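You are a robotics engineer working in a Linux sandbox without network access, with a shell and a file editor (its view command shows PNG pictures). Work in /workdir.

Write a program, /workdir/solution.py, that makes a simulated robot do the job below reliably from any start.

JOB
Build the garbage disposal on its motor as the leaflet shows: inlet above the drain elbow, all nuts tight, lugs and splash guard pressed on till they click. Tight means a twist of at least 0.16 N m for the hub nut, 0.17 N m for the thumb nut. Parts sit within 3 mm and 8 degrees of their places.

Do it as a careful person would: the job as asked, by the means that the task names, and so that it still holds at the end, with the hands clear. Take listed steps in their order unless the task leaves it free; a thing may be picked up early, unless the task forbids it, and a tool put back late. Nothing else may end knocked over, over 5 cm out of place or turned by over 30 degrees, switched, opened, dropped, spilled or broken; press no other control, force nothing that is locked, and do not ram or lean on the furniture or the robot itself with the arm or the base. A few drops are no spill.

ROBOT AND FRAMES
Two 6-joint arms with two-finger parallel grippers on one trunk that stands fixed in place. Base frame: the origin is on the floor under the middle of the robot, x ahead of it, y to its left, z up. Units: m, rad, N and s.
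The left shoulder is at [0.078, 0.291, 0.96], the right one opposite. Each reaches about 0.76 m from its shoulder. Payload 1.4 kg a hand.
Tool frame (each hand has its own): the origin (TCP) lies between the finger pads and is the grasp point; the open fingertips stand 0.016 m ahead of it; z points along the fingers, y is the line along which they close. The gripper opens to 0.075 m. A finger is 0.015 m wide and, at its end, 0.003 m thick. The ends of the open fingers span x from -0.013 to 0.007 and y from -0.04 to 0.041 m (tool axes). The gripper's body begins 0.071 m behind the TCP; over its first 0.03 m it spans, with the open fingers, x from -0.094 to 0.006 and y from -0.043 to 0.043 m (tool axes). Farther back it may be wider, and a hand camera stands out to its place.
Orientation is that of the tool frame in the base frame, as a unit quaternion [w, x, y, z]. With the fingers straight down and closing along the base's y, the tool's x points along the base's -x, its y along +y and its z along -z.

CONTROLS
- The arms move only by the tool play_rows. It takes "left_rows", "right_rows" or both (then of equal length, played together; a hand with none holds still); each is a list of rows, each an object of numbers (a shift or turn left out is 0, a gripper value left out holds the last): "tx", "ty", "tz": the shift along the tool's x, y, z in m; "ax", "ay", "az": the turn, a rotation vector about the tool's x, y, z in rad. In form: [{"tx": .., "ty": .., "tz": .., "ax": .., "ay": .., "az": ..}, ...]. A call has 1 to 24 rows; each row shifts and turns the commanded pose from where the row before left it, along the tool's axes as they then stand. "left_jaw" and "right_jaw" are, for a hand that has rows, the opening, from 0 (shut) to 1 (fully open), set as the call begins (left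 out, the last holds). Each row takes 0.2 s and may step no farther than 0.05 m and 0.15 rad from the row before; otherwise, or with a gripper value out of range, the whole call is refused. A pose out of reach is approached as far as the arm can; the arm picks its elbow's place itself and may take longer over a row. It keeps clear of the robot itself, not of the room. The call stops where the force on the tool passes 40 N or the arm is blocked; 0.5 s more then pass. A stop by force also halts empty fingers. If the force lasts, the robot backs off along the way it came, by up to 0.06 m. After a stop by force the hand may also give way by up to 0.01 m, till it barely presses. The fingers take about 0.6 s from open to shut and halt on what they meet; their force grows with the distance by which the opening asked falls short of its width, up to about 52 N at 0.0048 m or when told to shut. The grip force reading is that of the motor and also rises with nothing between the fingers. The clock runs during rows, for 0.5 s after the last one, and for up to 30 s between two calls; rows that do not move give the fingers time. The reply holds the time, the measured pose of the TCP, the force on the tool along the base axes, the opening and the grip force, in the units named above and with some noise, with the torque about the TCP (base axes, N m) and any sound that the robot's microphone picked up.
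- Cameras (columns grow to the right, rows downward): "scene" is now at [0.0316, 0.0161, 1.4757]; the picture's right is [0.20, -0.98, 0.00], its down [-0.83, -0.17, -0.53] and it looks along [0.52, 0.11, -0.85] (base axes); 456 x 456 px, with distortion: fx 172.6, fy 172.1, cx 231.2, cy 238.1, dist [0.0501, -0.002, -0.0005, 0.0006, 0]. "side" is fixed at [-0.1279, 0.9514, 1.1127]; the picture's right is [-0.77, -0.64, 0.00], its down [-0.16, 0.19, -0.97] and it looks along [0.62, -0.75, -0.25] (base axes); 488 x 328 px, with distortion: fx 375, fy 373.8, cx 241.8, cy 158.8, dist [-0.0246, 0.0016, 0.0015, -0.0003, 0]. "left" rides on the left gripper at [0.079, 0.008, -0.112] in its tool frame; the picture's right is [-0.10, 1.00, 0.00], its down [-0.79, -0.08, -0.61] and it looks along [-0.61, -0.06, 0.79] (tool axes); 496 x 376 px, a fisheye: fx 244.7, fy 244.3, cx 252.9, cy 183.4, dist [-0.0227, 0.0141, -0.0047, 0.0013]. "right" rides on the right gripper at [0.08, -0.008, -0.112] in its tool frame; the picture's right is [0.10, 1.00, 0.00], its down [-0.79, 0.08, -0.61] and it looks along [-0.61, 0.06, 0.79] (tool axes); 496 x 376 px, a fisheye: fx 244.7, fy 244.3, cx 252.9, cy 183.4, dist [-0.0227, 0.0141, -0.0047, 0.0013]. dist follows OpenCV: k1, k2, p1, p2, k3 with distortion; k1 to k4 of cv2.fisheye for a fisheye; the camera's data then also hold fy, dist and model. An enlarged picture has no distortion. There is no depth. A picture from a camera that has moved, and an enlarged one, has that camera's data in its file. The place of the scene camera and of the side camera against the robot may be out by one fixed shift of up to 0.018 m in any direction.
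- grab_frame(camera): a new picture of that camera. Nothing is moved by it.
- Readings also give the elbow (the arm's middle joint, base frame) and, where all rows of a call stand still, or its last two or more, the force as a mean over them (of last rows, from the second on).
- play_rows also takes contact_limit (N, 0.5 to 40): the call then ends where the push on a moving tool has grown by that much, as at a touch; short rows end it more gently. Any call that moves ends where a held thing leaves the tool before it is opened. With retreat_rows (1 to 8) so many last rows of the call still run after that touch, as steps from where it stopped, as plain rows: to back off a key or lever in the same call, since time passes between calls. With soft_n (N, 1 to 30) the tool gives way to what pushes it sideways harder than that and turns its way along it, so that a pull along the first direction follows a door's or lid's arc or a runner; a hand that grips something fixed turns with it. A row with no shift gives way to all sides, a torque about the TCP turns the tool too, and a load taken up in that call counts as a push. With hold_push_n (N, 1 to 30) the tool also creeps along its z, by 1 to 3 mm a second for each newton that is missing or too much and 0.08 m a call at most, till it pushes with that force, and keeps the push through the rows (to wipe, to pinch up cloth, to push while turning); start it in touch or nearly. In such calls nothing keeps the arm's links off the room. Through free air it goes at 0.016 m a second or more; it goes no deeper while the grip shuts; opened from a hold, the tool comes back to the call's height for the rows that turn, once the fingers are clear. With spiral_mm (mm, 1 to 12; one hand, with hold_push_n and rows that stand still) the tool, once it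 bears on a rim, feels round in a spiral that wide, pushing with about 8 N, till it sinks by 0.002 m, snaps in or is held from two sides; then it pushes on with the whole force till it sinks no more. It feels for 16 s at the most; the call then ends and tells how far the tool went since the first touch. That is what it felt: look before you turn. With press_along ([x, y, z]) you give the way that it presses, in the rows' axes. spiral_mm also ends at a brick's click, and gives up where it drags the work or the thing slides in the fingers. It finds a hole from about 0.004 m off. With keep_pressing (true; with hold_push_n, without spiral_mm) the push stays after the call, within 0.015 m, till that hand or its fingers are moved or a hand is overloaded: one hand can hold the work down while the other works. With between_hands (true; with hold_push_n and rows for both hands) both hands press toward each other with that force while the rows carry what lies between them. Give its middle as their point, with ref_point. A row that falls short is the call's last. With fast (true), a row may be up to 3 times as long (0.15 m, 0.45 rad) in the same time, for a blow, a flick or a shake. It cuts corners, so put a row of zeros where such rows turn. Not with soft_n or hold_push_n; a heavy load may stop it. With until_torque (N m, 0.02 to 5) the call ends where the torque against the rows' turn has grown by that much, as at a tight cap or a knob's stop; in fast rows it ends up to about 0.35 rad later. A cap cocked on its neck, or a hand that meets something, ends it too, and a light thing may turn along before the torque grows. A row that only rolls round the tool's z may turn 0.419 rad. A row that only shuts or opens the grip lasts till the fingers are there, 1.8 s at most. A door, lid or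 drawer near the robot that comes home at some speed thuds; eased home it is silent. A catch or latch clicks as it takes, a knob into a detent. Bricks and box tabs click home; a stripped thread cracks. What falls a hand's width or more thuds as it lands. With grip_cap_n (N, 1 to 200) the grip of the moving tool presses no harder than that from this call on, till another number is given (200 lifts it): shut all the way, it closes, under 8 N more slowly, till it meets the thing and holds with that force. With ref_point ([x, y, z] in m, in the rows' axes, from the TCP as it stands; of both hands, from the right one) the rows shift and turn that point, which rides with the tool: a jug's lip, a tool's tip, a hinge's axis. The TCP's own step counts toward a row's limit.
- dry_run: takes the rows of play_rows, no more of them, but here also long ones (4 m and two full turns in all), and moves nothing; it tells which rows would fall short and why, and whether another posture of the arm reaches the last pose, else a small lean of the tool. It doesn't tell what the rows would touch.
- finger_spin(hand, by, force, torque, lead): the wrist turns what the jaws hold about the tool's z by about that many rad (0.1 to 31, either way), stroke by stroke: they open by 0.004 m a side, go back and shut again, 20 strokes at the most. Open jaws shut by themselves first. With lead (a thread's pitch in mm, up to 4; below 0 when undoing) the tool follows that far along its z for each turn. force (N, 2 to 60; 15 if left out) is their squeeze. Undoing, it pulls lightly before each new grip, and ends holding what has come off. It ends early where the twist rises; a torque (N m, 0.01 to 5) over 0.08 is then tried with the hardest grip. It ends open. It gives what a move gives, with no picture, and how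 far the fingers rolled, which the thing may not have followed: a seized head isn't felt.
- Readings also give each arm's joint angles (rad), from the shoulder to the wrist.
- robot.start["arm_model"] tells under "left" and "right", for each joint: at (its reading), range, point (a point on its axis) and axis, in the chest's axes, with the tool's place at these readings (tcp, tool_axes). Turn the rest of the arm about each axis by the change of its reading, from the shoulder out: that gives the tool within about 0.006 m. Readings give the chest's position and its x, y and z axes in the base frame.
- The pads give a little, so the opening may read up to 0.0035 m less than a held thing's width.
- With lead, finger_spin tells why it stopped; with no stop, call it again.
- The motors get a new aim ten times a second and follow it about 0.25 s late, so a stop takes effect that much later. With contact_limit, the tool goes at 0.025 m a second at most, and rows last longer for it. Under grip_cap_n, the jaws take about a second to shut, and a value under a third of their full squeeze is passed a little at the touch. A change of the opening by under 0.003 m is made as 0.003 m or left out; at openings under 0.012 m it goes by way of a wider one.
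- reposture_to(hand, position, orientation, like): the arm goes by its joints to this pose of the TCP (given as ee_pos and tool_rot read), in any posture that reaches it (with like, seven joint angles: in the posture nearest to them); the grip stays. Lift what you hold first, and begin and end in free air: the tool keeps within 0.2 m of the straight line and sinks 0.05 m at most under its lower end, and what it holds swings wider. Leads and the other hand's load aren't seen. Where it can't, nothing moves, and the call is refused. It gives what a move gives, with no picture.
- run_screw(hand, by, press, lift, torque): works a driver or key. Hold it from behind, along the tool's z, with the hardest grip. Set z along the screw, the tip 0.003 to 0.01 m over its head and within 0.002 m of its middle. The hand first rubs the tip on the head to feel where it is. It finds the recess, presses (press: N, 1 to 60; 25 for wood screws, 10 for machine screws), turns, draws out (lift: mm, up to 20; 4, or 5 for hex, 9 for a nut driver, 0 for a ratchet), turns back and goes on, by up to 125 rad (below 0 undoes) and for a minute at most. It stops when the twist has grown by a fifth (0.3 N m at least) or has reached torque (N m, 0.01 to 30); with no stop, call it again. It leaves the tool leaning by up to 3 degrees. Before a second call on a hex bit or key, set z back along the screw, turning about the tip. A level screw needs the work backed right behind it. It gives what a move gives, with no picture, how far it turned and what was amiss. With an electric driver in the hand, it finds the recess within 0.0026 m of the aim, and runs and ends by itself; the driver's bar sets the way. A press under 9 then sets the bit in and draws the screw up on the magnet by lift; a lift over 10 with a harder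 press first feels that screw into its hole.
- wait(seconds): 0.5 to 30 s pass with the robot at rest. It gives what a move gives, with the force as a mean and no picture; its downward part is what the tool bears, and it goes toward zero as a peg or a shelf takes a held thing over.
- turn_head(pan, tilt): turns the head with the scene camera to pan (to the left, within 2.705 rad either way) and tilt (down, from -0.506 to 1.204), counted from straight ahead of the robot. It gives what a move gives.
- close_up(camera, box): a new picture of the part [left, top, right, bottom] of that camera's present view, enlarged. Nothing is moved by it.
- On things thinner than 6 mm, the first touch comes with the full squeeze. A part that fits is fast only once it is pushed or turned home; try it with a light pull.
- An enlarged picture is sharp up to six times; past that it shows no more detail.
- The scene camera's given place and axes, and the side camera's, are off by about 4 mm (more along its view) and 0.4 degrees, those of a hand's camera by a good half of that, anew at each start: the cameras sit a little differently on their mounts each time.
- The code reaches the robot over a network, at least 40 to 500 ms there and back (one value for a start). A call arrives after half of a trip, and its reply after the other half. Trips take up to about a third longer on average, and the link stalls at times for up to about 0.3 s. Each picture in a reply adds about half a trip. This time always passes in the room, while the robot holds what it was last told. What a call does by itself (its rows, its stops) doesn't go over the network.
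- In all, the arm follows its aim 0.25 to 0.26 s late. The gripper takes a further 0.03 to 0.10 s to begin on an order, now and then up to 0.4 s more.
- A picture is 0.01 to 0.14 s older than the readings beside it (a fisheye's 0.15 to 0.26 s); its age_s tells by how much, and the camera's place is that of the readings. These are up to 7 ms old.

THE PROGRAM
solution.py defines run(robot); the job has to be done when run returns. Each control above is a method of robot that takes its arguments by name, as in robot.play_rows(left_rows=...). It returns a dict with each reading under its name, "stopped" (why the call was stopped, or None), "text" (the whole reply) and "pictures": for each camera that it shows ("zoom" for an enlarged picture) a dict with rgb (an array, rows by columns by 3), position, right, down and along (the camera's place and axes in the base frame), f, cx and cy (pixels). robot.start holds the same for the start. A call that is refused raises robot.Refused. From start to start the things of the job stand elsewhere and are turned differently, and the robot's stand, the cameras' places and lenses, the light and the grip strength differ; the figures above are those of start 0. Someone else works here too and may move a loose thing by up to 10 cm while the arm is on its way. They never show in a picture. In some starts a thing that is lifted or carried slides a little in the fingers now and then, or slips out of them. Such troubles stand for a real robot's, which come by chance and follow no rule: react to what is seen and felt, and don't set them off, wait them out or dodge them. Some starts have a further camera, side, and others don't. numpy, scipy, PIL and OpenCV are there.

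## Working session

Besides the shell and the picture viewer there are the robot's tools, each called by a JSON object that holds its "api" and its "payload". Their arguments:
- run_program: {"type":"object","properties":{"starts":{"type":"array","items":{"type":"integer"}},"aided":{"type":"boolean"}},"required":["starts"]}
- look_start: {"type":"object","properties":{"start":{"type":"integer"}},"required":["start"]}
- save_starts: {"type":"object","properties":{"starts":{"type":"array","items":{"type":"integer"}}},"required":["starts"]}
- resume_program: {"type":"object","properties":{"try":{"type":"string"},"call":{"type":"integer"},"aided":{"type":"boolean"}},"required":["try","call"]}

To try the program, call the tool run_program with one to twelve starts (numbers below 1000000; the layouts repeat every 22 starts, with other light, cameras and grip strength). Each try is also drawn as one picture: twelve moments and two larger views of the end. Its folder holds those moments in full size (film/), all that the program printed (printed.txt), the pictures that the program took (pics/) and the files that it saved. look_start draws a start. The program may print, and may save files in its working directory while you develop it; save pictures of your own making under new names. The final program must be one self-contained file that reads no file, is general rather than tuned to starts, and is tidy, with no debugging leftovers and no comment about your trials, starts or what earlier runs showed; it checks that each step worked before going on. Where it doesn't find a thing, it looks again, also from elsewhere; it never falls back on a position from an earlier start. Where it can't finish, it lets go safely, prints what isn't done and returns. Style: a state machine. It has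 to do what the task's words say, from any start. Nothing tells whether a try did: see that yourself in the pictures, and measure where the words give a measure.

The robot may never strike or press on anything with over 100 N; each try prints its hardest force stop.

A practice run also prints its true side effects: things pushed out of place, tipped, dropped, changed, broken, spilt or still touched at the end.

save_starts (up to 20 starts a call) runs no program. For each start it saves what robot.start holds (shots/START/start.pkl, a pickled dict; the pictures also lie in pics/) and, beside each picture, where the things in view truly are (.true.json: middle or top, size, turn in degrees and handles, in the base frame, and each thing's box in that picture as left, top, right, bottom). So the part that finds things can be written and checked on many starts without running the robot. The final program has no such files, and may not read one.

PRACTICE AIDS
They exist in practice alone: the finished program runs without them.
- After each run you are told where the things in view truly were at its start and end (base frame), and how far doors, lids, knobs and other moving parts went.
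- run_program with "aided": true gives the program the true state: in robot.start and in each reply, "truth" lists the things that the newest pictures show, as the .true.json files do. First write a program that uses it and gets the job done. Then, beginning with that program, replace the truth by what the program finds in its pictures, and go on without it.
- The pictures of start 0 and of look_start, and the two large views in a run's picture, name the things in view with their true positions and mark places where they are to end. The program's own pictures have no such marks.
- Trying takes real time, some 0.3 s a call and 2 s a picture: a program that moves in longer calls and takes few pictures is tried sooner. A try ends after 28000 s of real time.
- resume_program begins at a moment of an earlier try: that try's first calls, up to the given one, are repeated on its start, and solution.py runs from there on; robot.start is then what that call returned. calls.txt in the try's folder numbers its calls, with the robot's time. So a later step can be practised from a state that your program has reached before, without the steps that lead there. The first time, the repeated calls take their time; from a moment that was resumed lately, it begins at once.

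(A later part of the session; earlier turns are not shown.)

```bash
cd /workdir; cat src/a_geom.py src/b_shapes.py
```

```text
"""Builds the garbage disposal on its motor, in the order of the leaflet."""
import copy
import itertools

import cv2
import numpy as np
from scipy.spatial.transform import Rotation

cv2.setNumThreads(1)
MM = 0.001
DEG = np.pi / 180
UP = np.array([0.0, 0.0, 1.0])
FINGERS_DOWN = np.diag([-1.0, 1.0, -1.0])
TABLE_Z = 0.74


# ---------------------------------------------------------------- poses

def rot(axis, angle):
    c, s = np.cos(angle), np.sin(angle)
    i, j = (axis + 1) % 3, (axis + 2) % 3
    R = np.eye(3)
    R[i, i], R[i, j], R[j, i], R[j, j] = c, -s, s, c
    return R


def rot_exp(v):
    return cv2.Rodrigues(np.asarray(v, float))[0]


def rot_log(R):
    return Rotation.from_matrix(R).as_rotvec()


def pose(p=(0, 0, 0), R=None):
    T = np.eye(4)
    T[:3, 3] = p
    if R is not None:
        T[:3, :3] = R
    return T


def flat(x, y, z=TABLE_Z, yaw=0.0):
    return pose((x, y, z), rot(2, yaw))


def inv(T):
    return pose(-T[:3, :3].T @ T[:3, 3], T[:3, :3].T)


def apply(T, X):
    return np.asarray(X, float) @ T[:3, :3].T + T[:3, 3]


def nudge(T, d):
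    """T shifted by d[:3] and turned about its own origin by d[3:], both in the outer axes."""
    return pose(T[:3, 3] + d[:3], rot_exp(d[3:]) @ T[:3, :3])


def apart(A, B):
    """The nudge that takes B to A."""
    return np.r_[A[:3, 3] - B[:3, 3], rot_log(A[:3, :3] @ B[:3, :3].T)]


def shifted(T, d):
    return pose(T[:3, 3] + d, T[:3, :3])


def raised(T, height):
    return shifted(T, height * UP)


def blend(A, B, share):
    return nudge(A, share * apart(B, A))


def level(T, z=None):
    """T set upright, at the height z if one is given."""
    return flat(T[0, 3], T[1, 3], T[2, 3] if z is None else z, yaw_of(T))


def yaw_of(T):
    return np.arctan2(T[1, 0] - T[0, 1], T[0, 0] + T[1, 1])


def lean_of(T):
    return np.arccos(np.clip(T[2, 2], -1, 1))


def wrap(a, period=2 * np.pi):
    return (a + period / 2) % period - period / 2


def heading(a):
    return np.array([np.cos(a), np.sin(a), 0.0])


def bearing(v):
    return np.arctan2(v[1], v[0])


def skew(v):
    return np.array([[0, -v[2], v[1]], [v[2], 0, -v[0]], [-v[1], v[0], 0]])


def norm(v, axis=-1):
    return np.linalg.norm(v, axis=axis)


def spread(shift, turn):
    """Covariance of a nudge, from its deviations in mm and degrees (one number or three each)."""
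    return np.diag(np.r_[np.broadcast_to(shift, 3) * MM, np.broadcast_to(turn, 3) * DEG] ** 2)


def carried(cov, source, target):
    """The covariance of a nudge about the point source, as one about the point target."""
    A = np.eye(6)
    A[:3, 3:] = -skew(target - source)
    return A @ cov @ A.T


# ---------------------------------------------------------------- meshes

class Mesh:
    """A solid made of sheets of quads. A sheet is a grid [ring, corner, xyz] in mm, closed round the rings."""

    def __init__(self, *sheets):
        quads, ends, normals = [], [], []
        for G in sheets:
            G = G * MM
            H = np.roll(G, -1, axis=1)
            Q = np.stack([G[:-1], H[:-1], H[1:], G[1:]], axis=2)
            N = np.cross(Q[:, :, 2] - Q[:, :, 0], Q[:, :, 3] - Q[:, :, 1])
            N /= norm(N)[..., None] + 1e-18
            quads.append(np.concatenate([Q, N[:, :, None]], axis=2).reshape(-1, 5, 3))
            closed = np.allclose(G[0], G[-1])
            below = np.concatenate([N[-1:] if closed else -N[:1], N])
            above = np.concatenate([N, -N[-1:]])
            rings = slice(0, len(G) - closed)
            ends += [np.stack([G, H], axis=2)[rings], np.stack([G[:-1], G[1:]], axis=2)]
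            normals += [np.stack([below, above], axis=2)[rings], np.stack([np.roll(N, 1, axis=1), N], axis=2)]
        quads = np.concatenate(quads)
        self.quads, self.quad_normals = quads[:, :4], quads[:, 4]
        self.ends = np.concatenate([e.reshape(-1, 2, 3) for e in ends])
        self.normals = np.concatenate([n.reshape(-1, 2, 3) for n in normals])
        self.crease = (self.normals[:, 0] * self.normals[:, 1]).sum(1) < np.cos(28 * DEG)
        corners = self.quads.reshape(-1, 3)
        self.middle = np.array([0, 0, (corners[:, 2].min() + corners[:, 2].max()) / 2])
        self.radius = norm(corners - self.middle).max()


def joined(solids):
    """One mesh from (mesh, pose) pairs."""
    whole = copy.copy(solids[0][0])
    for name in ('quads', 'ends'):
        setattr(whole, name, np.concatenate([apply(T, getattr(m, name)) for m, T in solids]))
    for name in ('quad_normals', 'normals'):
        setattr(whole, name, np.concatenate([getattr(m, name) @ T[:3, :3].T for m, T in solids]))
    whole.crease = np.concatenate([m.crease for m, T in solids])
    return whole


def lathe(profile, n=48, at=(0, 0, 0), shape=1.0, phase=0.0):
    """A sheet turned about z from (radius, height) points that run up the outside."""
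    r, z = np.array(profile, float).T
    a = phase + np.arange(n) * 2 * np.pi / n
    r = r[:, None] * (shape * np.ones(n))
    return np.stack([r * np.cos(a), r * np.sin(a), z[:, None] * np.ones(n)], axis=2) + at


def block(x0, x1, y0, y1, z0, z1):
    ring = np.array([[x1, y0], [x1, y1], [x0, y1], [x0, y0]], float)
    mid = np.tile(ring.mean(0), (4, 1))
    return np.stack([np.c_[xy, np.full(4, z)] for xy, z in ((mid, z0), (ring, z0), (ring, z1), (mid, z1))])


def turned(sheet, degrees, axis=2):
    return sheet @ rot(axis, degrees * DEG).T


def tube(path, radius, n=16):
    """A pipe along (x, z) points in the plane y = 0."""
    path = np.array(path, float)
    t = np.gradient(path, axis=0)
    t /= norm(t)[:, None]
    a = np.arange(n) * 2 * np.pi / n
    c, s = radius * np.cos(a), radius * np.sin(a)
    G = np.stack([path[:, :1] + t[:, 1:] * c, np.tile(s, (len(path), 1)), path[:, 1:] - t[:, :1] * c], axis=2)
    return np.concatenate([G, np.tile(G[-1].mean(0), (1, n, 1))])


# ---------------------------------------------------------------- the shapes of the parts (mm, standing on z = 0)

STUD_RADIUS = 94.0
STUD_ANGLES = (60, 180, 300)
PIN_RADIUS = 33.0
BEND = np.arange(0, 91, 15) * DEG
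ELBOW = tube([(55, 106), (78, 106), *zip(83 + 21 * np.sin(BEND), 85 + 21 * np.cos(BEND)), (104, 80), (104, 48)], 17.8)
INLET = turned(lathe([(7.5, 40), (7.5, 75), (9.75, 75), (9.75, 81.6), (0, 81.6)], 20), 90, 1) + [0, 0, 41]
PIPES = {'motor': Mesh(ELBOW), 'hopper': Mesh(INLET)}


def ring_profile(inner, outer, height, chamfer):
    return [(inner, 0), (outer - chamfer, 0), (outer, chamfer), (outer, height - chamfer),
            (outer - chamfer, height), (inner, height), (inner, 0)]


def motor_mesh():
    ear = [(0, 129), (11, 129), (11, 140), (9, 140), (9, 149), (2.8, 149), (2.8, 164.4), (2.2, 165), (0, 165)]
    return Mesh(lathe([(63, 2), (63, 112), (68, 112), (68, 140), (55.9, 140), (55.9, 127), (0, 127)], 64),
                lathe([(6, 127), (6, 151), (5, 152), (4, 152), (4, 161), (3, 162), (0, 162)], 20),
                *[turned(lathe(ear, 20, (STUD_RADIUS, 0, 0)), a) for a in STUD_ANGLES],
                *[turned(block(62, 91, -10.4, 10.4, 129, 139.8), a) for a in STUD_ANGLES],
                ELBOW)


def turntable_mesh():
    pin = [(3, 4), (3, 13.2), (2.2, 14), (0, 14)]
    return Mesh(lathe([(49.5, 0), (50, 0.5), (50, 3.5), (49.5, 4), (13, 4), (13, 15), (12, 16), (6.4, 16), (6.4, 0)]),
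                *[lathe(pin, 16, (k * PIN_RADIUS, 0, 0)) for k in (1, -1)],
                *[turned(lathe([(2.35, 4.2), (0, 4.2)], 12, (0, 41, 0)), a + 20 * k)
                  for a in (0, 180) for k in range(-2, 3)])


def hopper_mesh():
    wall = [(68, 0), (68, 5.8), (59.7, 5.8), (59.7, 26.5), (43.7, 58.2), (49, 58.2), (49, 62), (43.5, 62),
            (43.5, 84), (40, 84), (40, 62), (52, 20)]
    eye = [(3.65, 0), (12, 0), (12, 6), (3.65, 6), (3.65, 0)]
    return Mesh(lathe(wall), INLET,
                *[turned(lathe(eye, 24, (STUD_RADIUS, 0, 0)), a) for a in STUD_ANGLES],
                *[turned(block(62, 88, -10, 10, 0, 5.8), a) for a in STUD_ANGLES])


def thumb_nut_mesh():
    knob = [(8.5, 15), (12.5, 15), (12.5, 27), (11.5, 28), (3.4, 28), (3.4, 15)]
    return Mesh(lathe(knob, 48, shape=np.tile([1, 1, 0.92, 0.92], 12)), lathe([(0, 0), (8.5, 0), (8.5, 15)], 24))


MESHES = {
    'motor': motor_mesh(),
    'seal': Mesh(lathe(ring_profile(6.4, 14, 10, 1), 32)),
    'turntable': turntable_mesh(),
    'lug': Mesh(lathe([(3.4, 0), (6.5, 0), (6.5, 11), (3.4, 11), (3.4, 0)], 24),
                block(4.5, 13, -4.5, 4.5, 0.2, 10.6), block(-13, -4.5, -4.5, 4.5, 0.2, 10.6)),
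    'hub nut': Mesh(lathe([(4.3, 0), (13, 0), (13, 12), (12, 13), (4.3, 13), (4.3, 0)], 6)),
    'grind ring': Mesh(lathe([(51.4, 0), (55.3, 0), (55.3, 30.8), (54.1, 32), (51.4, 32), (51.4, 0)], 64)),
    'gasket': Mesh(lathe(ring_profile(56, 67, 9, 1), 64)),
    'hopper': hopper_mesh(),
    'thumb nut': thumb_nut_mesh(),
    'mounting ring': Mesh(lathe(ring_profile(44.3, 58, 4.2, 0.5), 64),
                          *[turned(block(55.8, 62.4, -12, 12, 0.5, 16), a) for a in (0, 120, 240)]),
    'splash guard': Mesh(lathe([(48.7, 0), (50, 1.3), (50, 18), (48, 20), (38, 20), (36, 18), (36, 3), (10.6, 2)])),
    'stopper': Mesh(lathe([(0, 0.3), (35, 0.3), (35, 8), (34, 9), (0, 9)]),
                    lathe([(5.8, 9), (5.8, 18.5), (11, 18.5), (11, 28), (9, 30), (0, 30)], 32)),
    'leaflet': Mesh(turned(block(0, 1, -210, 210, 0, 300), 30, 1) + [0, 0, 3]),
}

# A finger, from its base to its tip: z, then x of the back and the front, then y of the inner and the outer face.
FINGER = np.array([[-63, -62, 7.3, 3.9, 23.1], [-51.3, -62, 7.2, 3.2, 23.1], [-45.8, -62, 7.2, 2.8, 20.8],
                   [-34.3, -45.4, 7.1, 2.1, 16.1], [-12.9, -27.1, 7.0, 0.8, 7.3], [13.9, -5.0, 6.9, 0.0, 2.6]])
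PALM = Mesh(block(-94, 6, -43, 43, -101, -64))


def fingers_mesh(gap):
    z, back, front, inner, outer = FINGER.T
    corners = [(front, inner, z), (front, outer, z), (back, outer, z), (back, inner - (front - back) / 160, z)]
    G = np.array(corners).transpose(2, 0, 1) + [0, gap / MM / 2 if gap > 0.5 * MM else -1.1, 0]
    G = np.concatenate([G, np.tile(G[-1].mean(0), (1, 4, 1))])
    return Mesh(G, (G * [1, -1, 1])[:, ::-1])


# ---------------------------------------------------------------- how the parts are handled

def tool_axes(yaw, tilt=0.0):
    """Fingers down, closing on a level line; their back faces the heading yaw, and the tips lean that way by tilt."""
    return rot(2, yaw) @ rot(1, -tilt) @ FINGERS_DOWN


class Grip:
    """A pose T of the TCP in a part's frame, with the pads round the point at (mm) and the tips at the height floor."""

    def __init__(self, at, yaw, tilt, floor, depth, width):
        R = tool_axes(yaw, tilt)
        pad = R @ [1 - 0.18 * depth, 0, 16 - 0.5 * depth]
        lowest = min((R @ [x, 0, 16])[2] for x in (-5, 7))
        self.T = pose(np.array([at[0] - pad[0], at[1] - pad[1], floor - lowest]) * MM, R)
        self.tilt, self.width, self.floor = tilt, width * MM, floor * MM


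def grips(floor, depth, width, radius=0.0, every=15, first=0):
    """Grips across a part's middle or, with a radius, on its wall."""
    return [Grip(radius * heading(a), a + turn, tilt * DEG, floor, depth, width)
            for a in np.arange(first, 360, every) * DEG
            for turn in ((np.pi / 2, -np.pi / 2) if radius else (0,))
            for tilt in (-12, 0, 8, 15, 22, 30, 38, 44, 50)]


def round_about(radius, *tube_sizes):
    return [(*(radius * heading(a * DEG))[:2], *tube_sizes) for a in STUD_ANGLES]


class Kind:
    """A sort of part. Its bulk is upright tubes (x, y, inner and outer radius, bottom, top; mm), and it looks the
    same after a turn by period (0: after any turn)."""

    def __init__(self, name, period, tubes, holds, squeeze=200.0):
        self.name, self.mesh, self.period = name, MESHES[name], period * DEG
        self.grips, self.squeeze = holds, squeeze
        self.tubes = np.array(tubes, float) * MM
        self.radius = (norm(self.tubes[:, :2]) + self.tubes[:, 3]).max()
        self.height, self.foot = self.tubes[:, 5].max(), self.tubes[0, 3]
        around = np.array([heading(a) for a in np.arange(0, 360, 20) * DEG])
        self.points = np.concatenate([around * t[3] + (t[0], t[1], z) for t in self.tubes for z in t[4:]])


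KINDS = {k.name: k for k in (
    Kind('motor', 360, [(0, 0, 0, 68, 0, 127), (0, 0, 56, 68, 127, 140), (0, 0, 0, 6, 127, 162),
                        (80, 0, 0, 18, 88, 124), (104, 0, 0, 18, 48, 120), *round_about(75, 0, 11, 129, 140),
                        *round_about(STUD_RADIUS, 0, 11, 129, 149), *round_about(STUD_RADIUS, 0, 3, 149, 165)],
         [Grip(88 * heading(a * DEG), a * DEG + np.pi, tilt * DEG, 126, 14, 21)
          for a in STUD_ANGLES for tilt in (10, 20, 30, 38)]),
    Kind('seal', 0, [(0, 0, 6, 14, 0, 10)], grips(2.5, 7, 28), squeeze=5.0),
    Kind('turntable', 180, [(0, 0, 6, 50, 0, 4), (0, 0, 6, 13, 4, 16), (33, 0, 0, 3, 4, 14), (-33, 0, 0, 3, 4, 14)],
         grips(6.5, 9, 26)),
    Kind('lug', 180, [(x, 0, 0, r, 0, 11) for x, r in ((0, 6.5), (9, 5), (-9, 5))],
         grips(2.5, 8, 13, every=180) + grips(2.5, 8, 26, every=180, first=90)),
    Kind('hub nut', 60, [(0, 0, 0, 13, 0, 13)], grips(4, 12, 23, every=60, first=30)),
    Kind('grind ring', 0, [(0, 0, 51, 55.5, 0, 32)], grips(19, 13, 4, 53.4)),
    Kind('gasket', 0, [(0, 0, 56, 67, 0, 9)], grips(3, 6, 11, 61.5), squeeze=25.0),
    Kind('hopper', 360, [(0, 0, 0, 68, 0, 6), (0, 0, 0, 60, 6, 34), (0, 0, 0, 53, 34, 48), (0, 0, 40, 49, 48, 62),
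                         (0, 0, 40, 43.5, 62, 84), (72, 0, 0, 11, 31, 51), *round_about(75, 0, 10, 0, 6),
                         *round_about(STUD_RADIUS, 0, 12, 0, 6)], grips(68, 16, 3.5, 41.75)),
    Kind('thumb nut', 30, [(0, 0, 0, 8.5, 0, 15), (0, 0, 0, 12.5, 15, 28)], grips(15, 14, 24.5)),
    Kind('mounting ring', 120, [(0, 0, 44, 58, 0, 4.2)]
         + [(*(rot(2, a * DEG) @ (59, y, 0))[:2], 0, 5, 0, 16) for a in (0, 120, 240) for y in (-8, 0, 8)],
         grips(6, 10, 6.6, 59.1, every=120)),
    Kind('splash guard', 0, [(0, 0, 36, 50, 0, 20), (0, 0, 10, 36, 0, 3)], grips(7, 12, 14, 43), squeeze=30.0),
    Kind('stopper', 0, [(0, 0, 0, 35, 0, 9), (0, 0, 0, 11, 9, 30)], grips(16, 13, 22)),
    Kind('leaflet', 360, [(40 + 0.58 * z, y, 0, 45, 0, z + 53) for z in range(0, 265, 53) for y in range(-175, 176, 50)],
         []),
)}


class Thing:
    """A part in the room: its kind, its pose, and whether it is fitted to the motor."""

    def __init__(self, name, T):
        self.name, self.T, self.fitted = name, T, False
        self.squash, self.sureness = 1.0, 0.0

    @property
    def mesh(self):
        return self.kind.mesh if self.squash == 1 else joined([(self.kind.mesh, np.diag([1, self.squash, 1, 1]))])

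    @property
    def kind(self):
        return KINDS[self.name]

    @property
    def solid(self):
        return self.kind.mesh, self.T

    @property
    def at(self):
        return self.T[:3, 3]
```

```bash
cd /workdir; cat src/c_vision.py src/d_kin.py
```

```text
# ---------------------------------------------------------------- pictures

class View:
    """An undistorted picture and the pose T of its camera (x right, y down, z along)."""

    def __init__(self, rgb, T, f, cx, cy):
        self.rgb, self.T, self.f, self.c = rgb, T, f, np.array([cx, cy], float)
        self.log = np.log(rgb.astype(np.float32) + 14)
        self.cache = {}

    def project(self, X):
        P = apply(inv(self.T), X)
        return self.f * P[..., :2] / np.maximum(P[..., 2:], 1e-3) + self.c

    def rays(self, uv):
        d = (np.asarray(uv, float) - self.c) / self.f
        return np.concatenate([d, np.ones(d.shape[:-1] + (1,))], axis=-1) @ self.T[:3, :3].T

    def on_plane(self, uv, z):
        d = self.rays(uv)
        return self.T[:3, 3] + d * ((z - self.T[2, 3]) / d[..., 2:])

    def scale_at(self, X):
        """Pixels to the metre at a point."""
        return self.f / max(apply(inv(self.T), X)[2], 0.02)

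    def inside(self, uv, margin=3):
        h, w = self.rgb.shape[:2]
        return (uv >= margin).all(-1) & (uv[..., 0] < w - margin) & (uv[..., 1] < h - margin)

    def smooth(self, blur):
        """The blurred log picture, and the grain of its edge response at each pixel."""
        if blur not in self.cache:
            img = cv2.GaussianBlur(self.log, (0, 0), blur)
            step = max(1, int(round(blur)))
            response = sharp_steps(img[::3, ::step])
            level = img.mean(2)
            bins = np.clip((level - 2.6) / 0.3, 0, 9)
            sampled = bins[::3, ::step][:, 4:-4].astype(int)
            centres = [b for b in range(10) if (sampled == b).sum() > 150]
            grain = [np.percentile(response[sampled == b], 40) for b in centres]
            grain = np.interp(bins, np.array(centres) + 0.5, grain).astype(np.float32)
            self.cache[blur] = img, np.maximum(grain, 0.002)
        return self.cache[blur]


def camera_pose(picture):
    axes = np.array([picture['right'], picture['down'], picture['along']], float).T
    u, _, v = np.linalg.svd(axes)
    return pose(picture['position'], u @ v)


def lens_pixels(picture, P):
    """Pixels of points given in the camera's frame, through the lens of a whole picture."""
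    r = np.hypot(P[..., 0], P[..., 1]) + 1e-9
    k = picture.get('dist', np.zeros(5))
    if picture.get('model') == 'fisheye':
        t = np.arctan2(r, P[..., 2])
        g = t * (1 + k[0] * t ** 2 + k[1] * t ** 4 + k[2] * t ** 6 + k[3] * t ** 8) / r
        a, b = P[..., 0] * g, P[..., 1] * g
    else:
        z = np.maximum(P[..., 2], 1e-3)
        x, y = P[..., 0] / z, P[..., 1] / z
        s = np.minimum(x * x + y * y, 6)
        g = 1 + k[0] * s + k[1] * s * s
        a = x * g + 2 * k[2] * x * y + k[3] * (s + 2 * x * x)
        b = y * g + 2 * k[3] * x * y + k[2] * (s + 2 * y * y)
    return np.stack([picture['f'] * a + picture['cx'], picture.get('fy', picture['f']) * b + picture['cy']], -1)


def box_round(picture, P, radius):
    """The square of a whole picture that holds a ball at P in the camera's frame."""
    across = np.cross(P, [0, 1, 0]) / np.hypot(P[0], P[2])
    down = np.cross(P, across) / norm(P)
    uv = lens_pixels(picture, P + radius * np.array([across, -across, down, -down]))
    size = np.array(picture['rgb'].shape[1::-1])
    half = np.clip(np.ptp(uv, axis=0).max() / 2, size.max() / 12, size.min() / 2)
    middle = np.clip((uv.max(0) + uv.min(0)) / 2, half, size - half)
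    return [float(x) for x in (*(middle - half), *(middle + half))]


def straightened(picture, f=300.0, size=(560, 440)):
    """The pinhole picture, with its focal length and middle, of a whole picture with a lens."""
    c = (np.array(size) - 1) / 2
    P = np.dstack([(np.dstack(np.meshgrid(*map(np.arange, size))) - c) / f, np.ones(size[::-1])])
    at = lens_pixels(picture, P).astype(np.float32)
    return cv2.remap(picture['rgb'], at, None, cv2.INTER_CUBIC, borderMode=cv2.BORDER_REPLICATE), f, c[0], c[1]


def sharp_steps(lines):
    """Strength of sharp steps along lines [line, place, colour]; soft shadow edges give none."""
    g = lines[:, 2:] - lines[:, :-2]
    ridge = g[:, 3:-3] - 0.5 * (g[:, :-6] + g[:, 6:])
    agree = np.where(ridge * g[:, 3:-3] > 0, np.minimum(np.abs(ridge), np.abs(g[:, 3:-3])), 0)
    return np.sqrt((agree ** 2).mean(2))


# ---------------------------------------------------------------- fitting meshes to pictures

def hidden(view, X, solids):
    """Which points lie behind a face of one of the (mesh, pose) pairs."""
    eye = view.T[:3, 3]
    uv = view.project(X).astype(np.float32)
    result = np.zeros(len(X), bool)
    for mesh, T in solids:
        local_eye = apply(inv(T), eye)
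        front = ((local_eye - mesh.quads[:, 0]) * mesh.quad_normals).sum(1) > 0
        Q, N = mesh.quads[front], mesh.quad_normals[front]
        corners = view.project(apply(T, Q)).astype(np.float32)
        lo, hi = corners.min(1), corners.max(1)
        i, j = np.nonzero((uv[:, :1] >= lo[:, 0]) & (uv[:, :1] <= hi[:, 0])
                          & (uv[:, 1:] >= lo[:, 1]) & (uv[:, 1:] <= hi[:, 1]))
        side = np.roll(corners, -1, axis=1)[j] - corners[j]
        to = uv[i, None] - corners[j]
        within = (side[..., 0] * to[..., 1] - side[..., 1] * to[..., 0] <= 1e-4).all(1)
        depth = ((Q[j, 0] - apply(inv(T), X[i])) * N[j]).sum(1)
        result[i[within & (depth > 0.12 * MM)]] = True
    return result


def outline(view, mesh, T, others=(), count=500):
    """Points on the mesh's visible edges (its own frame), their directions, and where they lie on which edge."""
    eye = apply(inv(T), view.T[:3, 3])
    facing = ((eye - mesh.ends[:, :1]) * mesh.normals).sum(2) > 0
    edges = np.flatnonzero((facing[:, 0] != facing[:, 1]) | (mesh.crease & facing.any(1)))
    uv = view.project(apply(T, mesh.ends[edges]))
    length = norm(uv[:, 1] - uv[:, 0]) * view.inside(uv.mean(1), -60)
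    total = np.cumsum(length)
    at = np.arange(0.5, total[-1], max(total[-1] / (1.6 * count), 2.0))
    k = np.searchsorted(total, at)
    part = 1 - (total[k] - at) / length[k]
    ends = mesh.ends[edges[k]]
    along = ends[:, 1] - ends[:, 0]
    X = ends[:, 0] + part[:, None] * along
    world = apply(T, X)
    keep = view.inside(view.project(world)) & ~hidden(view, world, [(mesh, T), *others])
    return X[keep], (along / norm(along)[:, None])[keep], edges[k][keep], part[keep]


def edge_normals(view, T, X, along):
    uv = view.project(apply(T, X))
    t = view.project(apply(T, X + 1e-4 * along)) - uv
    t /= norm(t)[:, None] + 1e-12
    return uv, np.c_[-t[:, 1], t[:, 0]]


def edge_jacobian(view, T, X, normal):
    """How far, in pixels along its normal, each point moves under a nudge of T."""
    world = apply(T, X)
    P = apply(inv(view.T), world)
    g = np.c_[normal, -(normal * P[:, :2]).sum(1) / P[:, 2]] * (view.f / P[:, 2:])
    g = g @ view.T[:3, :3].T
    return np.c_[g, np.cross(world - T[:3, 3], g)]


def edge_evidence(view, uv, normal, reach, blur):
    """For each point, how surely (0 to 1) a sharp edge crosses its normal at each step, and exactly where."""
    img, grain = view.smooth(blur)
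    step = max(1.0, blur)
    n = int(np.ceil(reach / step))
    t = np.arange(-n - 5, n + 6) * step
    tangent = np.c_[normal[:, 1], -normal[:, 0]]
    lines = 0
    for s in (-2 * step, 0, 2 * step):
        at = ((uv + s * tangent)[:, None] + t[:, None] * normal[:, None]).astype(np.float32)
        lines = lines + cv2.remap(img, at, None, cv2.INTER_LINEAR, borderMode=cv2.BORDER_REPLICATE) / 3
    s = sharp_steps(lines)
    floor = cv2.remap(grain, uv[:, None].astype(np.float32), None, cv2.INTER_NEAREST,
                      borderMode=cv2.BORDER_REPLICATE) * 3.5 + 0.008
    left, mid, right = s[:, :-2], s[:, 1:-1], s[:, 2:]
    peak = (mid > left) & (mid >= right)
    offset = np.where(peak, 0.5 * (left - right) / np.minimum(left - 2 * mid + right, -1e-9), 0)
    ratio = (mid / floor) ** 3
    return peak * ratio / (1 + ratio), t[5:-5] + offset * step


def match(evidence, place, shift, width):
    """Each point's likely edge offset near its shift, and the trust in it."""
    w = evidence * np.exp(-0.5 * ((place - shift[:, None]) / width) ** 2)
    total = w.sum(1)
    return (w * place).sum(1) / (total + 1e-9), total / (total + 0.15)


def edge_map(view, shrink):
    """Sharp edges of the shrunken picture, one layer for each of eight directions."""
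    key = ('map', shrink)
    if key not in view.cache:
        img = cv2.GaussianBlur(view.log, (0, 0), 1.1)
        img = img - 0.9 * cv2.GaussianBlur(img, (0, 0), 3.0)
        gx, gy = (cv2.Sobel(img, cv2.CV_32F, *d, scale=0.25) for d in ((1, 0), (0, 1)))
        xx, yy, xy = (cv2.blur((g * h).mean(2), (3, 3)) for g, h in ((gx, gx), (gy, gy), (gx, gy)))
        power = np.hypot(xx - yy, 2 * xy)
        strength = power / (power + (3.0 * view.smooth(1.0)[1] + 0.008) ** 2)
        angle = 0.5 * np.arctan2(2 * xy, xx - yy)
        size = (view.rgb.shape[1] // shrink, view.rgb.shape[0] // shrink)
        layers = []
        for k in range(8):
            layer = (strength * np.cos(angle - k * np.pi / 8) ** 12).astype(np.float32)
            layer = cv2.dilate(layer, np.ones((shrink | 1, shrink | 1), np.uint8))
            layer = cv2.resize(layer[:size[1] * shrink, :size[0] * shrink], size, interpolation=cv2.INTER_AREA)
            layers.append(layer - 0.7 * cv2.blur(layer, (13, 13)))
        view.cache[key] = np.array(layers)
    return view.cache[key]


def sweep(view, mesh, T, others, reach, shrink, best=2):
    """Slides the mesh's outline over the picture; gives the best (score, pixel shift) pairs."""
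    X, along = outline(view, mesh, T, others, 160)[:2]
    if len(X) < 20:
        return []
    uv, normal = edge_normals(view, T, X, along)
    n = int(np.ceil(reach / shrink)) + 1
    layers = np.pad(edge_map(view, shrink), ((0, 0), (n, n + 1), (n, n + 1)))
    windows = np.lib.stride_tricks.sliding_window_view(layers, (2 * n + 1, 2 * n + 1), axis=(1, 2))
    k = np.round(np.arctan2(normal[:, 1], normal[:, 0]) * 8 / np.pi).astype(int) % 8
    u, v = ((uv + 0.5) // shrink).astype(int).T
    score = windows[k, v, u].mean(0)
    peaks = np.argwhere(score >= cv2.dilate(score, np.ones((5, 5), np.uint8)))
    peaks = peaks[np.argsort(-score[tuple(peaks.T)])[:best]]
    return [(score[tuple(p)], (p[::-1] - n) * float(shrink)) for p in peaks]


class Fit:
    """A mesh's pose T, its covariance, and the share of its outline that the picture bears out."""

    def __init__(self, T, cov, score, points):
        self.T, self.cov, self.score, self.points = T, cov, score, points


def refine(view, mesh, T, prior, cov, others=(), widths=(6, 3, 1.5)):
    """Draws the mesh's edges onto those of the picture, held loosely to a prior pose."""
    stiff = np.linalg.inv(cov)
    for width in widths:
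        X, along = outline(view, mesh, T, others, 250 if width > 2 else 500)[:2]
        if len(X) < 20:
            return Fit(T, cov, 0.0, 0)
        uv, normal = edge_normals(view, T, X, along)
        J = edge_jacobian(view, T, X, normal)
        evidence, place = edge_evidence(view, uv, normal, 3.5 * width, 1.5 if width > 4 else 1.0)
        away = apart(T, prior)
        d = np.zeros(6)
        for w in width * np.array([1, 1, 0.8, 0.8, 0.65, 0.65, 0.55, 0.55]):
            target, trust = match(evidence, place, J @ d, w)
            weight = trust * min(1.0, 60 / len(X)) / (0.5 * w) ** 2
            H = J.T @ (weight[:, None] * J) + stiff
            d = np.linalg.solve(H, J.T @ (weight * target) - stiff @ away)
        T = nudge(T, d)
    near = evidence * np.exp(-0.5 * ((place - (J @ d)[:, None]) / 1.2) ** 2)
    return Fit(T, np.linalg.inv(H), near.max(1).mean(), len(X))


def locate(view, mesh, prior, cov, others=(), yaws=(0.0,), tries=3):
    """Finds a mesh in a picture, within about three deviations of the prior pose."""
    middle = apply(prior, mesh.middle)
    scale = view.scale_at(middle)
    ray = middle - view.T[:3, 3]
    ray /= norm(ray)
    lever = np.c_[np.eye(3), -skew(middle - prior[:3, 3])]
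    P = apply(inv(view.T), middle)
    A = np.c_[np.eye(2), -P[:2] / P[2]] * scale @ view.T[:3, :3].T @ lever
    S = A @ cov @ A.T
    gain = cov @ A.T @ np.linalg.inv(S + np.eye(2))
    reach = min(3 * np.sqrt(np.linalg.eigvalsh(S)[1]) + 4, 260)
    shrink = int(np.clip(max(mesh.radius * scale / 45, reach / 45), 2, 5))
    rest = cov - gain @ A @ cov
    depth = ray @ lever @ rest @ lever.T @ ray
    depth_step = 1.5 * shrink / (mesh.radius * scale) * P[2]
    steps = min(int(2.5 * np.sqrt(depth) / depth_step + 0.3), 3)
    found = []
    for yaw in yaws:
        start = prior @ flat(0, 0, 0, yaw)
        for k in range(-steps, steps + 1):
            push = rest @ lever.T @ ray / (depth + 1e-14) * k * depth_step
            for score, shift in sweep(view, mesh, nudge(start, push), others, reach, shrink):
                cost = 0.002 * shift @ np.linalg.solve(S + 9 * np.eye(2), shift)
                found.append((score - cost, start, push + gain @ shift))
    found.sort(key=lambda c: -c[0])
    best = Fit(prior, cov, 0.0, 0)
    for score, start, d in found[:tries]:
        if score < 0.6 * found[0][0]:
            break
        fit = refine(view, mesh, nudge(start, d), start, cov, others, (2.0 * shrink, 1.0 * shrink, 1.5))
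        if fit.score > best.score:
            best = fit
    return best


# ---------------------------------------------------------------- arm geometry

SIDES = {'left': 1, 'right': -1}
UPPER_ARM, FOREARM = np.array([0, 0, 0.264]), np.array([0.245, 0, 0.06])
WRIST, HAND = np.array([0, 0, -0.074]), np.array([-0.044, 0, -0.1663])
LIMITS = np.array([[-2.5, 2.5], [-1.53, 2.05], [-1.53, 1.48], [-3.1, -0.035], [-1.53, 1.53], [-2.05, 2.05]])


def arm_base(side):
    return np.array([0.06, 0.3 * side, 0.96])


def chain(a, side):
    """A point on each joint's axis, the axes, and the pose of the TCP."""
    points, axes, p, R = [], [], arm_base(side), np.eye(3)
    for angle, axis, link in zip(a, (2, 1, 1, 1, 0, 2), ((0.02, 0, 0), UPPER_ARM, FOREARM, WRIST, (0, 0, 0), HAND)):
        points.append(p)
        axes.append(R[:, axis])
        R = R @ rot(axis, angle)
        p = p + R @ link
    return np.array(points), np.array(axes), pose(p, R @ FINGERS_DOWN)


def solve_arm(T, side):
    """Joint angles for a pose of the TCP, and the reach in m that is left to spare (below 0: out of reach)."""
    R = T[:3, :3] @ FINGERS_DOWN
    knuckle = T[:3, 3] - R @ HAND - arm_base(side)
    swing = np.arctan2(knuckle[1], knuckle[0])
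    M = rot(2, -swing) @ R
    pitch = np.arctan2(M[0, 2], M[2, 2])
    r = np.hypot(*knuckle[:2]) - 0.02 - WRIST[2] * np.sin(pitch)
    z = knuckle[2] - WRIST[2] * np.cos(pitch)
    upper, fore, span = norm(UPPER_ARM), norm(FOREARM), np.hypot(r, z)
    bend = np.arccos(np.clip((span ** 2 - upper ** 2 - fore ** 2) / (2 * upper * fore), -1, 1))
    shoulder = np.arctan2(r, z) - np.arctan2(fore * np.sin(bend), upper + fore * np.cos(bend))
    elbow = bend - np.arctan2(FOREARM[0], FOREARM[2])
    a = np.array([swing, shoulder, elbow, pitch - shoulder - elbow, -np.arcsin(np.clip(M[1, 2], -1, 1)),
                  np.arctan2(M[1, 0], M[1, 1])])
    room = np.minimum(a - LIMITS[:, 0], LIMITS[:, 1] - a).min()
    return a, min(upper + fore - span, 0.2 * room)


def joint_loads(a):
    """Rough gravity torques (N m) on the six joints."""
    upper, fore, hand = a[1], a[1] + a[2], a[1] + a[2] + a[3]
    wrist = -1.5 * np.sin(hand)
    elbow = wrist + 4.6 * np.cos(fore) + 1.1 * np.sin(fore)
    return np.array([0, elbow + 8.1 * np.sin(upper), elbow, wrist, -0.65 * np.sin(a[4]) * np.cos(hand), 0])


class Calibration:
    """Maps what an arm reads to where its hand truly is; learnt from the views of the hand's camera.

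    The errors are: joint offsets, a nudge of the base, a nudge of the tool, and the give of the joints under load."""

    PRIOR = np.r_[np.array([0.7, 0.7, 1, 3.5, 2.5, 2.5]) * DEG, [25 * MM] * 2, 8 * MM, [0.6 * DEG] * 3,
                  [1.5 * MM] * 3, [0.4 * DEG] * 3, np.array([0, 0.1, 0.1, 0.6, 1, 0]) * DEG + 1e-9]
    PLAY = spread(1.5, 0.35)

    def __init__(self, side, first):
        self.side, self.errors = side, np.zeros(24)
        self.sightings = [(solve_arm(first, side)[0], first, spread((12, 12, 8), 6))]
        self.base = self.tool = np.eye(4)
        self.update()

    def bend(self, a):
        return self.errors[:6] + self.errors[18:] * joint_loads(a)

    def true_pose(self, a):
        return self.base @ chain(a + self.bend(a), self.side)[2] @ self.tool

    def angles(self, T):
        """The angles to be read with the hand truly at T, and the reach left to spare."""
        a, spare = solve_arm(inv(self.base) @ T @ inv(self.tool), self.side)
        a = a - self.bend(a - self.bend(a))
        return a, min(spare, 0.2 * np.minimum(a - LIMITS[:, 0], LIMITS[:, 1] - a).min())

    def slopes(self, a):
        points, axes, T = chain(a + self.bend(a), self.side)
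        joints = np.r_[np.cross(axes, T[:3, 3] - points).T, axes.T]
        base = np.eye(6)
        base[:3, 3:] = -skew(T[:3, 3] - arm_base(self.side))
        return np.c_[joints, base, np.kron(np.eye(2), T[:3, :3]), joints * joint_loads(a)]

    def doubt(self, a):
        """Covariance of the hand's true pose."""
        J = self.slopes(a)
        return J @ self.cov @ J.T + self.PLAY

    def learn(self, a, T, cov):
        self.sightings.append((a, T, cov + self.PLAY))
        self.update()

    def update(self):
        for round_ in range(3):
            H, g = np.diag(self.PRIOR ** -2), -self.errors / self.PRIOR ** 2
            for a, T, cov in self.sightings:
                miss, J, W = apart(T, self.true_pose(a)), self.slopes(a), np.linalg.inv(cov)
                if round_:
                    W = W / (1 + miss @ W @ miss / 20)
                H, g = H + J.T @ W @ J, g + J.T @ W @ miss
            self.cov = np.linalg.inv(H)
            self.errors = self.errors + self.cov @ g
            centre = pose(arm_base(self.side))
            self.base = nudge(centre, self.errors[6:12]) @ inv(centre)
            self.tool = nudge(np.eye(4), self.errors[12:18])
```

```bash
cd /workdir; cat src/e_arm.py src/h_skills.py
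```

```text
# ---------------------------------------------------------------- one arm with its hand and camera

FULL_GAP = 0.075
ROW_KEYS = ('tx', 'ty', 'tz', 'ax', 'ay', 'az')
QUIVER = np.array([0.007, 0.011, -0.008, 0.008, -0.010, 0.010])
STIFFNESS = np.array([80, 80, 80, 10, 10, 10])


class Setback(Exception):
    """A step did not work out; the job goes on by looking and trying again. The thing, if any, may lie elsewhere."""

    def __init__(self, text, thing=None):
        super().__init__(text)
        self.thing = thing


class Arm:
    """Poses are true ones, as far as the calibration knows them. Moves are relative to where the hand has got to."""

    def __init__(self, robot, name):
        self.robot, self.name, self.side = robot, name, SIDES[name]
        self.base = arm_base(self.side)
        self.held = self.hold = None
        self.clicked = self.trusted = False
        self.take(robot.start)
        self.aim, self.lead = self.read, np.zeros(6)
        self.model = Calibration(self.side, self.read)
        self.lens = robot.start['pictures'][name]
        self.mount = inv(self.read) @ camera_pose(self.lens)

    def take(self, reply):
        w, x, y, z = reply[self.name + '_tool_rot']
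        self.read = pose(reply[self.name + '_ee_pos'], Rotation.from_quat([x, y, z, w]).as_matrix())
        self.angles = solve_arm(self.read, self.side)[0]
        self.gap = reply[self.name + '_finger_gap']
        self.force, self.twist = np.array(reply[self.name + '_force']), reply[self.name + '_ft_torque'][2]
        self.clicked |= any(sound in str(reply.get('heard')) for sound in ('snap', 'click'))
        if reply.get('heard'): note('HEARD', reply['heard'])  #DBG
        return reply

    @property
    def T(self):
        return self.model.true_pose(self.angles)

    @property
    def load(self):
        """The pose of the held thing."""
        return self.T @ self.hold

    def spare(self, T):
        return self.model.angles(T)[1]

    # ---- moving

    def follow(self, postures, step=0.025, gap=None, before=0, after=0, learn=0.0, **options):
        """Leads the hand through a list of joint angles, with still rows before and after. In free air, the share
        learn of what it then falls short by is added to all later commands. False if a torque ended it."""
        turn = 0.44 if options.get('fast') else 0.145
        aims = [self.aim] * before
        for a in postures:
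            start = aims[-1] if aims else self.aim
            d = apart(nudge(chain(a, self.side)[2], self.lead), start)
            n = int(np.ceil(max(norm(d[:3]) / step, norm(d[3:]) / turn, 1e-6)))
            aims += [nudge(start, d * k / n) for k in range(1, n + 1)]
        aims += aims[-1:] * after
        if gap is not None:
            options[self.name + '_jaw'] = float(np.clip(gap / FULL_GAP, 0, 1))
        for first in range(0, len(aims), 24):
            rows = []
            for aim in aims[first:first + 24]:
                D, self.aim = inv(self.aim) @ aim, aim
                rows.append(dict(zip(ROW_KEYS, map(float, np.r_[D[:3, 3], rot_log(D[:3, :3])]))))
            stopped = self.take(self.robot.play_rows(**{self.name + '_rows': rows}, **options))['stopped']
            if stopped:
                self.aim = nudge(self.read, self.lead)
                if 'torque grew' in stopped:
                    return False
                thing = self.held
                if 'left the tool' in stopped:
                    self.held = None
                raise Setback('the %s arm %s' % (self.name, stopped), thing)
        if learn:
            self.lead = self.lead + learn * apart(chain(postures[-1], self.side)[2], self.read)
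        return True

    def move(self, *poses, **options):
        """Goes in straight lines through the poses."""
        return self.follow([self.model.angles(T)[0] for T in poses], **options)

    def shift(self, d, **options):
        return self.move(shifted(self.T, d), **options)

    def settle(self, T, learn=0.6, **options):
        """Goes to T and quivers there, less and less, so that the joints' friction does not hold it off."""
        a = self.model.angles(T)[0]
        return self.follow([a + k * QUIVER for k in (1, -0.8, 0.6, -0.4, 0.2, 0)], 0.02, learn=learn, **options)

    def jiggle(self, start, end, step=2.5 * MM, **options):
        """Goes slowly from one pose to another, with a slight quiver."""
        n = 1 + int(norm(end[:3, 3] - start[:3, 3]) / step)
        return self.follow([self.model.angles(blend(start, end, k / n))[0] + (k < n) * 0.5 * (-1) ** k * QUIVER
                            for k in range(1, n + 1)], **options)

    def pushing(self, T, force):
        """The angles to ask for, so that the soft joints hold the hand at T while its tips push with the force."""
        a = self.model.angles(T)[0]
        points, axes, hand = chain(a, self.side)
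        return a + np.cross(axes, apply(hand, (0, 0, 0.012)) - points) @ force / STIFFNESS

    def jaws(self, gap, force=200.0):
        rows = 1 + int(abs(gap - self.gap) / 0.03) + (4 if force < 200 else 1 if gap == 0 else 0)
        return self.follow([], gap=gap, before=rows, grip_cap_n=force)

    # ---- seeing

    def own_solids(self):
        T = self.T
        return [(fingers_mesh(self.gap), T), (PALM, T), PLATFORM_SOLID]

    def wide_view(self):
        picture = self.robot.grab_frame(camera=self.name)['pictures'][self.name]
        rgb, f, cx, cy = straightened(picture)
        return View(rgb, self.T @ self.mount, f, cx, cy)

    def close_view(self, centre, radius):
        eye = self.T @ self.mount
        box = box_round(self.lens, apply(inv(eye), centre), radius)
        picture = self.robot.close_up(camera=self.name, box=box)['pictures']['zoom']
        return View(picture['rgb'], eye, picture['f'], picture['cx'], picture['cy'])

    def find_fingers(self):
        """Measures how the camera sits against the open fingers."""
        T = self.T
        view = self.close_view(apply(T, (0, 0, -0.02)), 0.075)
        fit = locate(view, fingers_mesh(self.gap), T, carried(spread(2.5, 0.2), view.T[:3, 3], T[:3, 3]), [(PALM, T)])
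        note('fingers', self.name, fit.score, apart(inv(fit.T) @ view.T, self.mount))  #DBG
        if fit.score > 0.45:
            self.mount = inv(fit.T) @ view.T
        return fit.score > 0.45

    def find_self(self, things):
        """Improves the calibration by a view of things whose places are known."""
        view, T = self.wide_view(), self.T
        hand = pose(T[:3, 3])
        solids = [(t.kind.mesh, inv(hand) @ t.T) for t in things
                  if t is not self.held and view.inside(view.project(t.at), -30)]
        if len(solids) < 2:
            return False
        scene = joined(solids)
        scene.middle, scene.radius = apply(view.T, (0, 0, 0.25)) - T[:3, 3], 0.15
        doubt = self.model.doubt(self.angles)
        unsure = doubt[3:, 3:].trace() > (2.5 * DEG) ** 2
        others = self.own_solids() + ([(self.held.mesh, self.load)] if self.held else [])
        fit = locate(view, scene, hand, 2 * doubt, others, np.array([0, -3, 3, -6, 6]) * DEG if unsure else (0,))
        fit = refine(view, scene, fit.T, hand, spread(20, 5), others, (3, 1.5))
        note('self', self.name, fit.score, fit.points, apart(hand @ inv(fit.T) @ T, T))  #DBG
        if fit.score < 0.5 or fit.points < 120:
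            return False
        self.model.learn(self.angles, hand @ inv(fit.T) @ T, 3 * fit.cov)
        return True


# ---------------------------------------------------------------- handling things

class Seat:
    """Where a part goes: on which thing, at which pose in that thing's frame, and how far above it the fit begins."""

    def __init__(self, name, on, at, entry, period=0, yaw=0):
        self.name, self.on, self.period = name, on, period * DEG
        self.T = flat(*(np.array(at) * MM), yaw * DEG)
        self.entry = entry * MM


class Bench:
    """The arms, what is known of the things, and the basic ways to move them."""

    def __init__(self, robot):
        self.robot = robot
        self.arms = [Arm(robot, name) for name in SIDES]
        self.things = []

    def named(self, name):
        return [t for t in self.things if t.name == name]

    @property
    def motor(self):
        return self.named('motor')[0]

    def others(self, *left_out):
        return [t for t in self.things if t not in left_out]

    # ---- getting about

    def travel(self, arm, goal, gap=None):
        """Takes the hand to the goal through free air."""
        obstacles = Obstacles(self.others(arm.held))
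        postures = way_to(arm, goal, obstacles, max(gap or 0, arm.gap))
        done = arm.follow(postures, 0.048, gap, after=1, learn=0.5)
        note('travel', arm.name, len(postures), goal, apart(goal, arm.T))  #DBG
        if not done:
            raise Setback('the %s arm was stopped on its way' % arm.name)

    def park(self, arm):
        away = arm.side * 0.6
        home = pose(arm.base + 0.17 * heading(away) + 0.04 * UP, tool_axes(away))
        if norm(arm.T[:3, 3] - home[:3, 3]) > 0.03:
            self.travel(arm, home)

    def make_way(self, arm):
        for other in self.arms:
            if other is not arm:
                self.park(other)

    # ---- seeing with the hand

    def near_solids(self, arm, thing):
        """What may hide a thing from the hand's camera."""
        solids = [t.solid for t in self.others(thing, arm.held) if norm((t.at - thing.at)[:2]) < 0.2]
        return solids + arm.own_solids() + ([(arm.held.mesh, arm.load)] if arm.held not in (None, thing) else [])

    def sight(self, arm, thing):
        """The pose of a loose thing as this hand's camera sees it."""
        kind = thing.kind
        view = arm.close_view(apply(thing.T, kind.mesh.middle), kind.mesh.radius + 0.012)
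        cov = carried(arm.model.doubt(arm.angles), arm.T[:3, 3], thing.at) + spread((3, 3, 0), (0, 0, 4))
        yaws = np.arange(-0.5, 0.5, 8 * DEG / kind.period) * kind.period if 0 < kind.period < 1.1 else (0,)
        fit = locate(view, kind.mesh, thing.T, cov, self.near_solids(arm, thing), yaws)
        note('sight', thing.name, fit.score, fit.points, apart(fit.T, thing.T)); shot(view, [(kind.mesh, fit.T)], 'sight ' + thing.name, self.near_solids(arm, thing))  #DBG
        if fit.score < 0.4:
            raise Setback('the %s is not where it was' % thing.name)
        return fit.T

    def measure_hold(self, arm, shift=2.0, turn=3.0):
        """Measures how the thing sits in the fingers."""
        mesh, load, T = arm.held.mesh, arm.load, arm.T
        view = arm.close_view(apply(load, mesh.middle), mesh.radius + 0.008)
        axes = np.kron(np.eye(2), T[:3, :3])
        across = shift if arm.held.squash == 1 else 0.05
        cov = carried(axes @ spread((across, 0.4, shift), (turn / 2, turn, turn)) @ axes.T, apply(T, (0, 0, 0.01)), load[:3, 3])
        fit = locate(view, mesh, load, cov, arm.own_solids())
        note('hold', arm.held.name, fit.score, fit.points, axes.T @ apart(fit.T, load)); shot(view, [(mesh, fit.T)], 'hold ' + arm.held.name, arm.own_solids())  #DBG
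        if fit.score > 0.35:
            arm.hold = inv(T) @ fit.T
        return fit.score > 0.35

    # ---- taking and leaving

    def pick(self, arm, thing, grip, force=200.0):
        self.make_way(arm)
        opening = grip.width + 0.014
        over = thing.kind.height - grip.floor
        self.travel(arm, raised(thing.T @ grip.T, over + 0.02), max(opening, 0.036))
        arm.find_self(self.things)
        seen = self.sight(arm, thing)
        grasp = seen @ grip.T
        arm.settle(raised(grasp, over + 0.004), 0.9, gap=opening)
        note('over grasp', apart(raised(grasp, over + 0.004), arm.T))  #DBG
        arm.settle(grasp, 0)
        note('at grasp', apart(grasp, arm.T))  #DBG
        before = arm.T
        arm.jaws(0, force)
        note('gap', arm.gap, arm.reply[arm.name + '_finger_force'], apart(arm.T, before))  #DBG
        if not grip.width - 0.005 < arm.gap < grip.width + 0.004:
            arm.jaws(opening)
            arm.shift((over + 0.02) * UP)
            raise Setback('the fingers missed the %s' % thing.name)
        if thing.name == 'seal':
            thing.squash = (arm.gap + MM) / grip.width
            seen = seen @ flat(0, 0, 0, bearing((inv(seen) @ before)[:3, 1]) - np.pi / 2)
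        arm.held, arm.hold = thing, inv(before) @ seen
        arm.hold[1, 3] = inv(grip.T)[1, 3]
        arm.shift(0.025 * UP, step=0.012)

    def let_go(self, arm, opening, rise):
        thing = arm.held
        thing.T, thing.squash, arm.held = arm.load, 1.0, None
        arm.jaws(opening)
        arm.shift(rise * UP, step=0.015)

    def put_down(self, arm, goal, grip):
        thing = arm.held
        self.travel(arm, raised(goal, 0.02) @ inv(arm.hold))
        self.measure_hold(arm)
        arm.settle(raised(goal, 0.006) @ inv(arm.hold))
        arm.jiggle(raised(goal, 0.006) @ inv(arm.hold), raised(goal, -0.004) @ inv(arm.hold))
        self.let_go(arm, grip.width + 0.012, thing.kind.height - grip.floor + 0.02)
        thing.T = level(thing.T, TABLE_Z)
        thing.T = level(self.sight(arm, thing), TABLE_Z)

    # ---- fitting

    def assembly(self):
        """The motor with what can be seen of the fitted parts, as one mesh in the motor's frame."""
        parts = [t for t in self.things if t.fitted]
        if any(t.name == 'hopper' for t in parts):
            parts = [t for t in parts if t.name not in ('seal', 'turntable', 'lug', 'hub nut', 'grind ring')]
        return joined([(t.kind.mesh, inv(self.motor.T) @ t.T) for t in [self.motor, *parts]]), parts

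    def see_assembly(self, arm, focus, hiding=(), rough=False):
        """A view round a point of the assembly, and the change that takes known poses to the ones seen there."""
        motor, mesh = self.motor, self.assembly()[0]
        view = arm.close_view(focus, 0.095)
        others = arm.own_solids() + list(hiding) + ([(arm.held.mesh, arm.load)] if arm.held else [])
        cov = carried(arm.model.doubt(arm.angles) * 2, arm.T[:3, 3], motor.at) + spread((2, 2, 0), (0, 0, 1))
        mesh.middle, mesh.radius = apply(inv(motor.T), focus), 0.06
        fit = locate(view, mesh, motor.T, cov, others, tries=2)
        note('assembly', fit.score, fit.points, apart(fit.T @ pose(mesh.middle), motor.T @ pose(mesh.middle))); shot(view, [(mesh, fit.T)] + ([(arm.held.mesh, arm.load)] if arm.held else []), 'assembly', arm.own_solids())  #DBG
        if fit.score < 0.35:
            raise Setback('the motor is not where it was')
        return view, fit.T @ inv(motor.T)

    def see_seat(self, arm, seat, goal):
        """The pose in which the held part is to end, as the hand's camera sees it."""
        top = goal[:3, 3] + (seat.entry - 0.015) * UP
        view, change = self.see_assembly(arm, (top + np.r_[self.motor.at[:2], top[2]]) / 2)
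        target = change @ goal
        if seat.period == 0:
            target = target @ flat(0, 0, 0, yaw_of(inv(target) @ arm.load))
        return target

    def line_up(self, arm, seat, goal, height, tries=6):
        for attempt in range(tries + 1):
            target = raised(self.see_seat(arm, seat, goal), height)
            miss = apart(target, arm.load)
            note('miss', miss)  #DBG
            if attempt == tries or (norm(miss[:2]) < (0.35 + 0.05 * attempt) * MM and abs(miss[2]) < 2 * MM
                                    and norm(miss[3:]) < 0.8 * DEG):
                return raised(target, -height)
            arm.settle(target @ inv(arm.hold), 0.9 if attempt == 0 else 0.5)
            note('   left', apart(target, arm.load))  #DBG

    def sink(self, arm, target, height):
        """Lowers the held part toward a height over its target; tells how high it then is."""
        arm.jiggle(raised(target, arm.load[2, 3] - target[2, 3]) @ inv(arm.hold), raised(target, height) @ inv(arm.hold))
        note('  sink to', height * 1e3, apart(arm.load, target), arm.reply[arm.name + '_force'])  #DBG
        return arm.load[2, 3] - target[2, 3]
```

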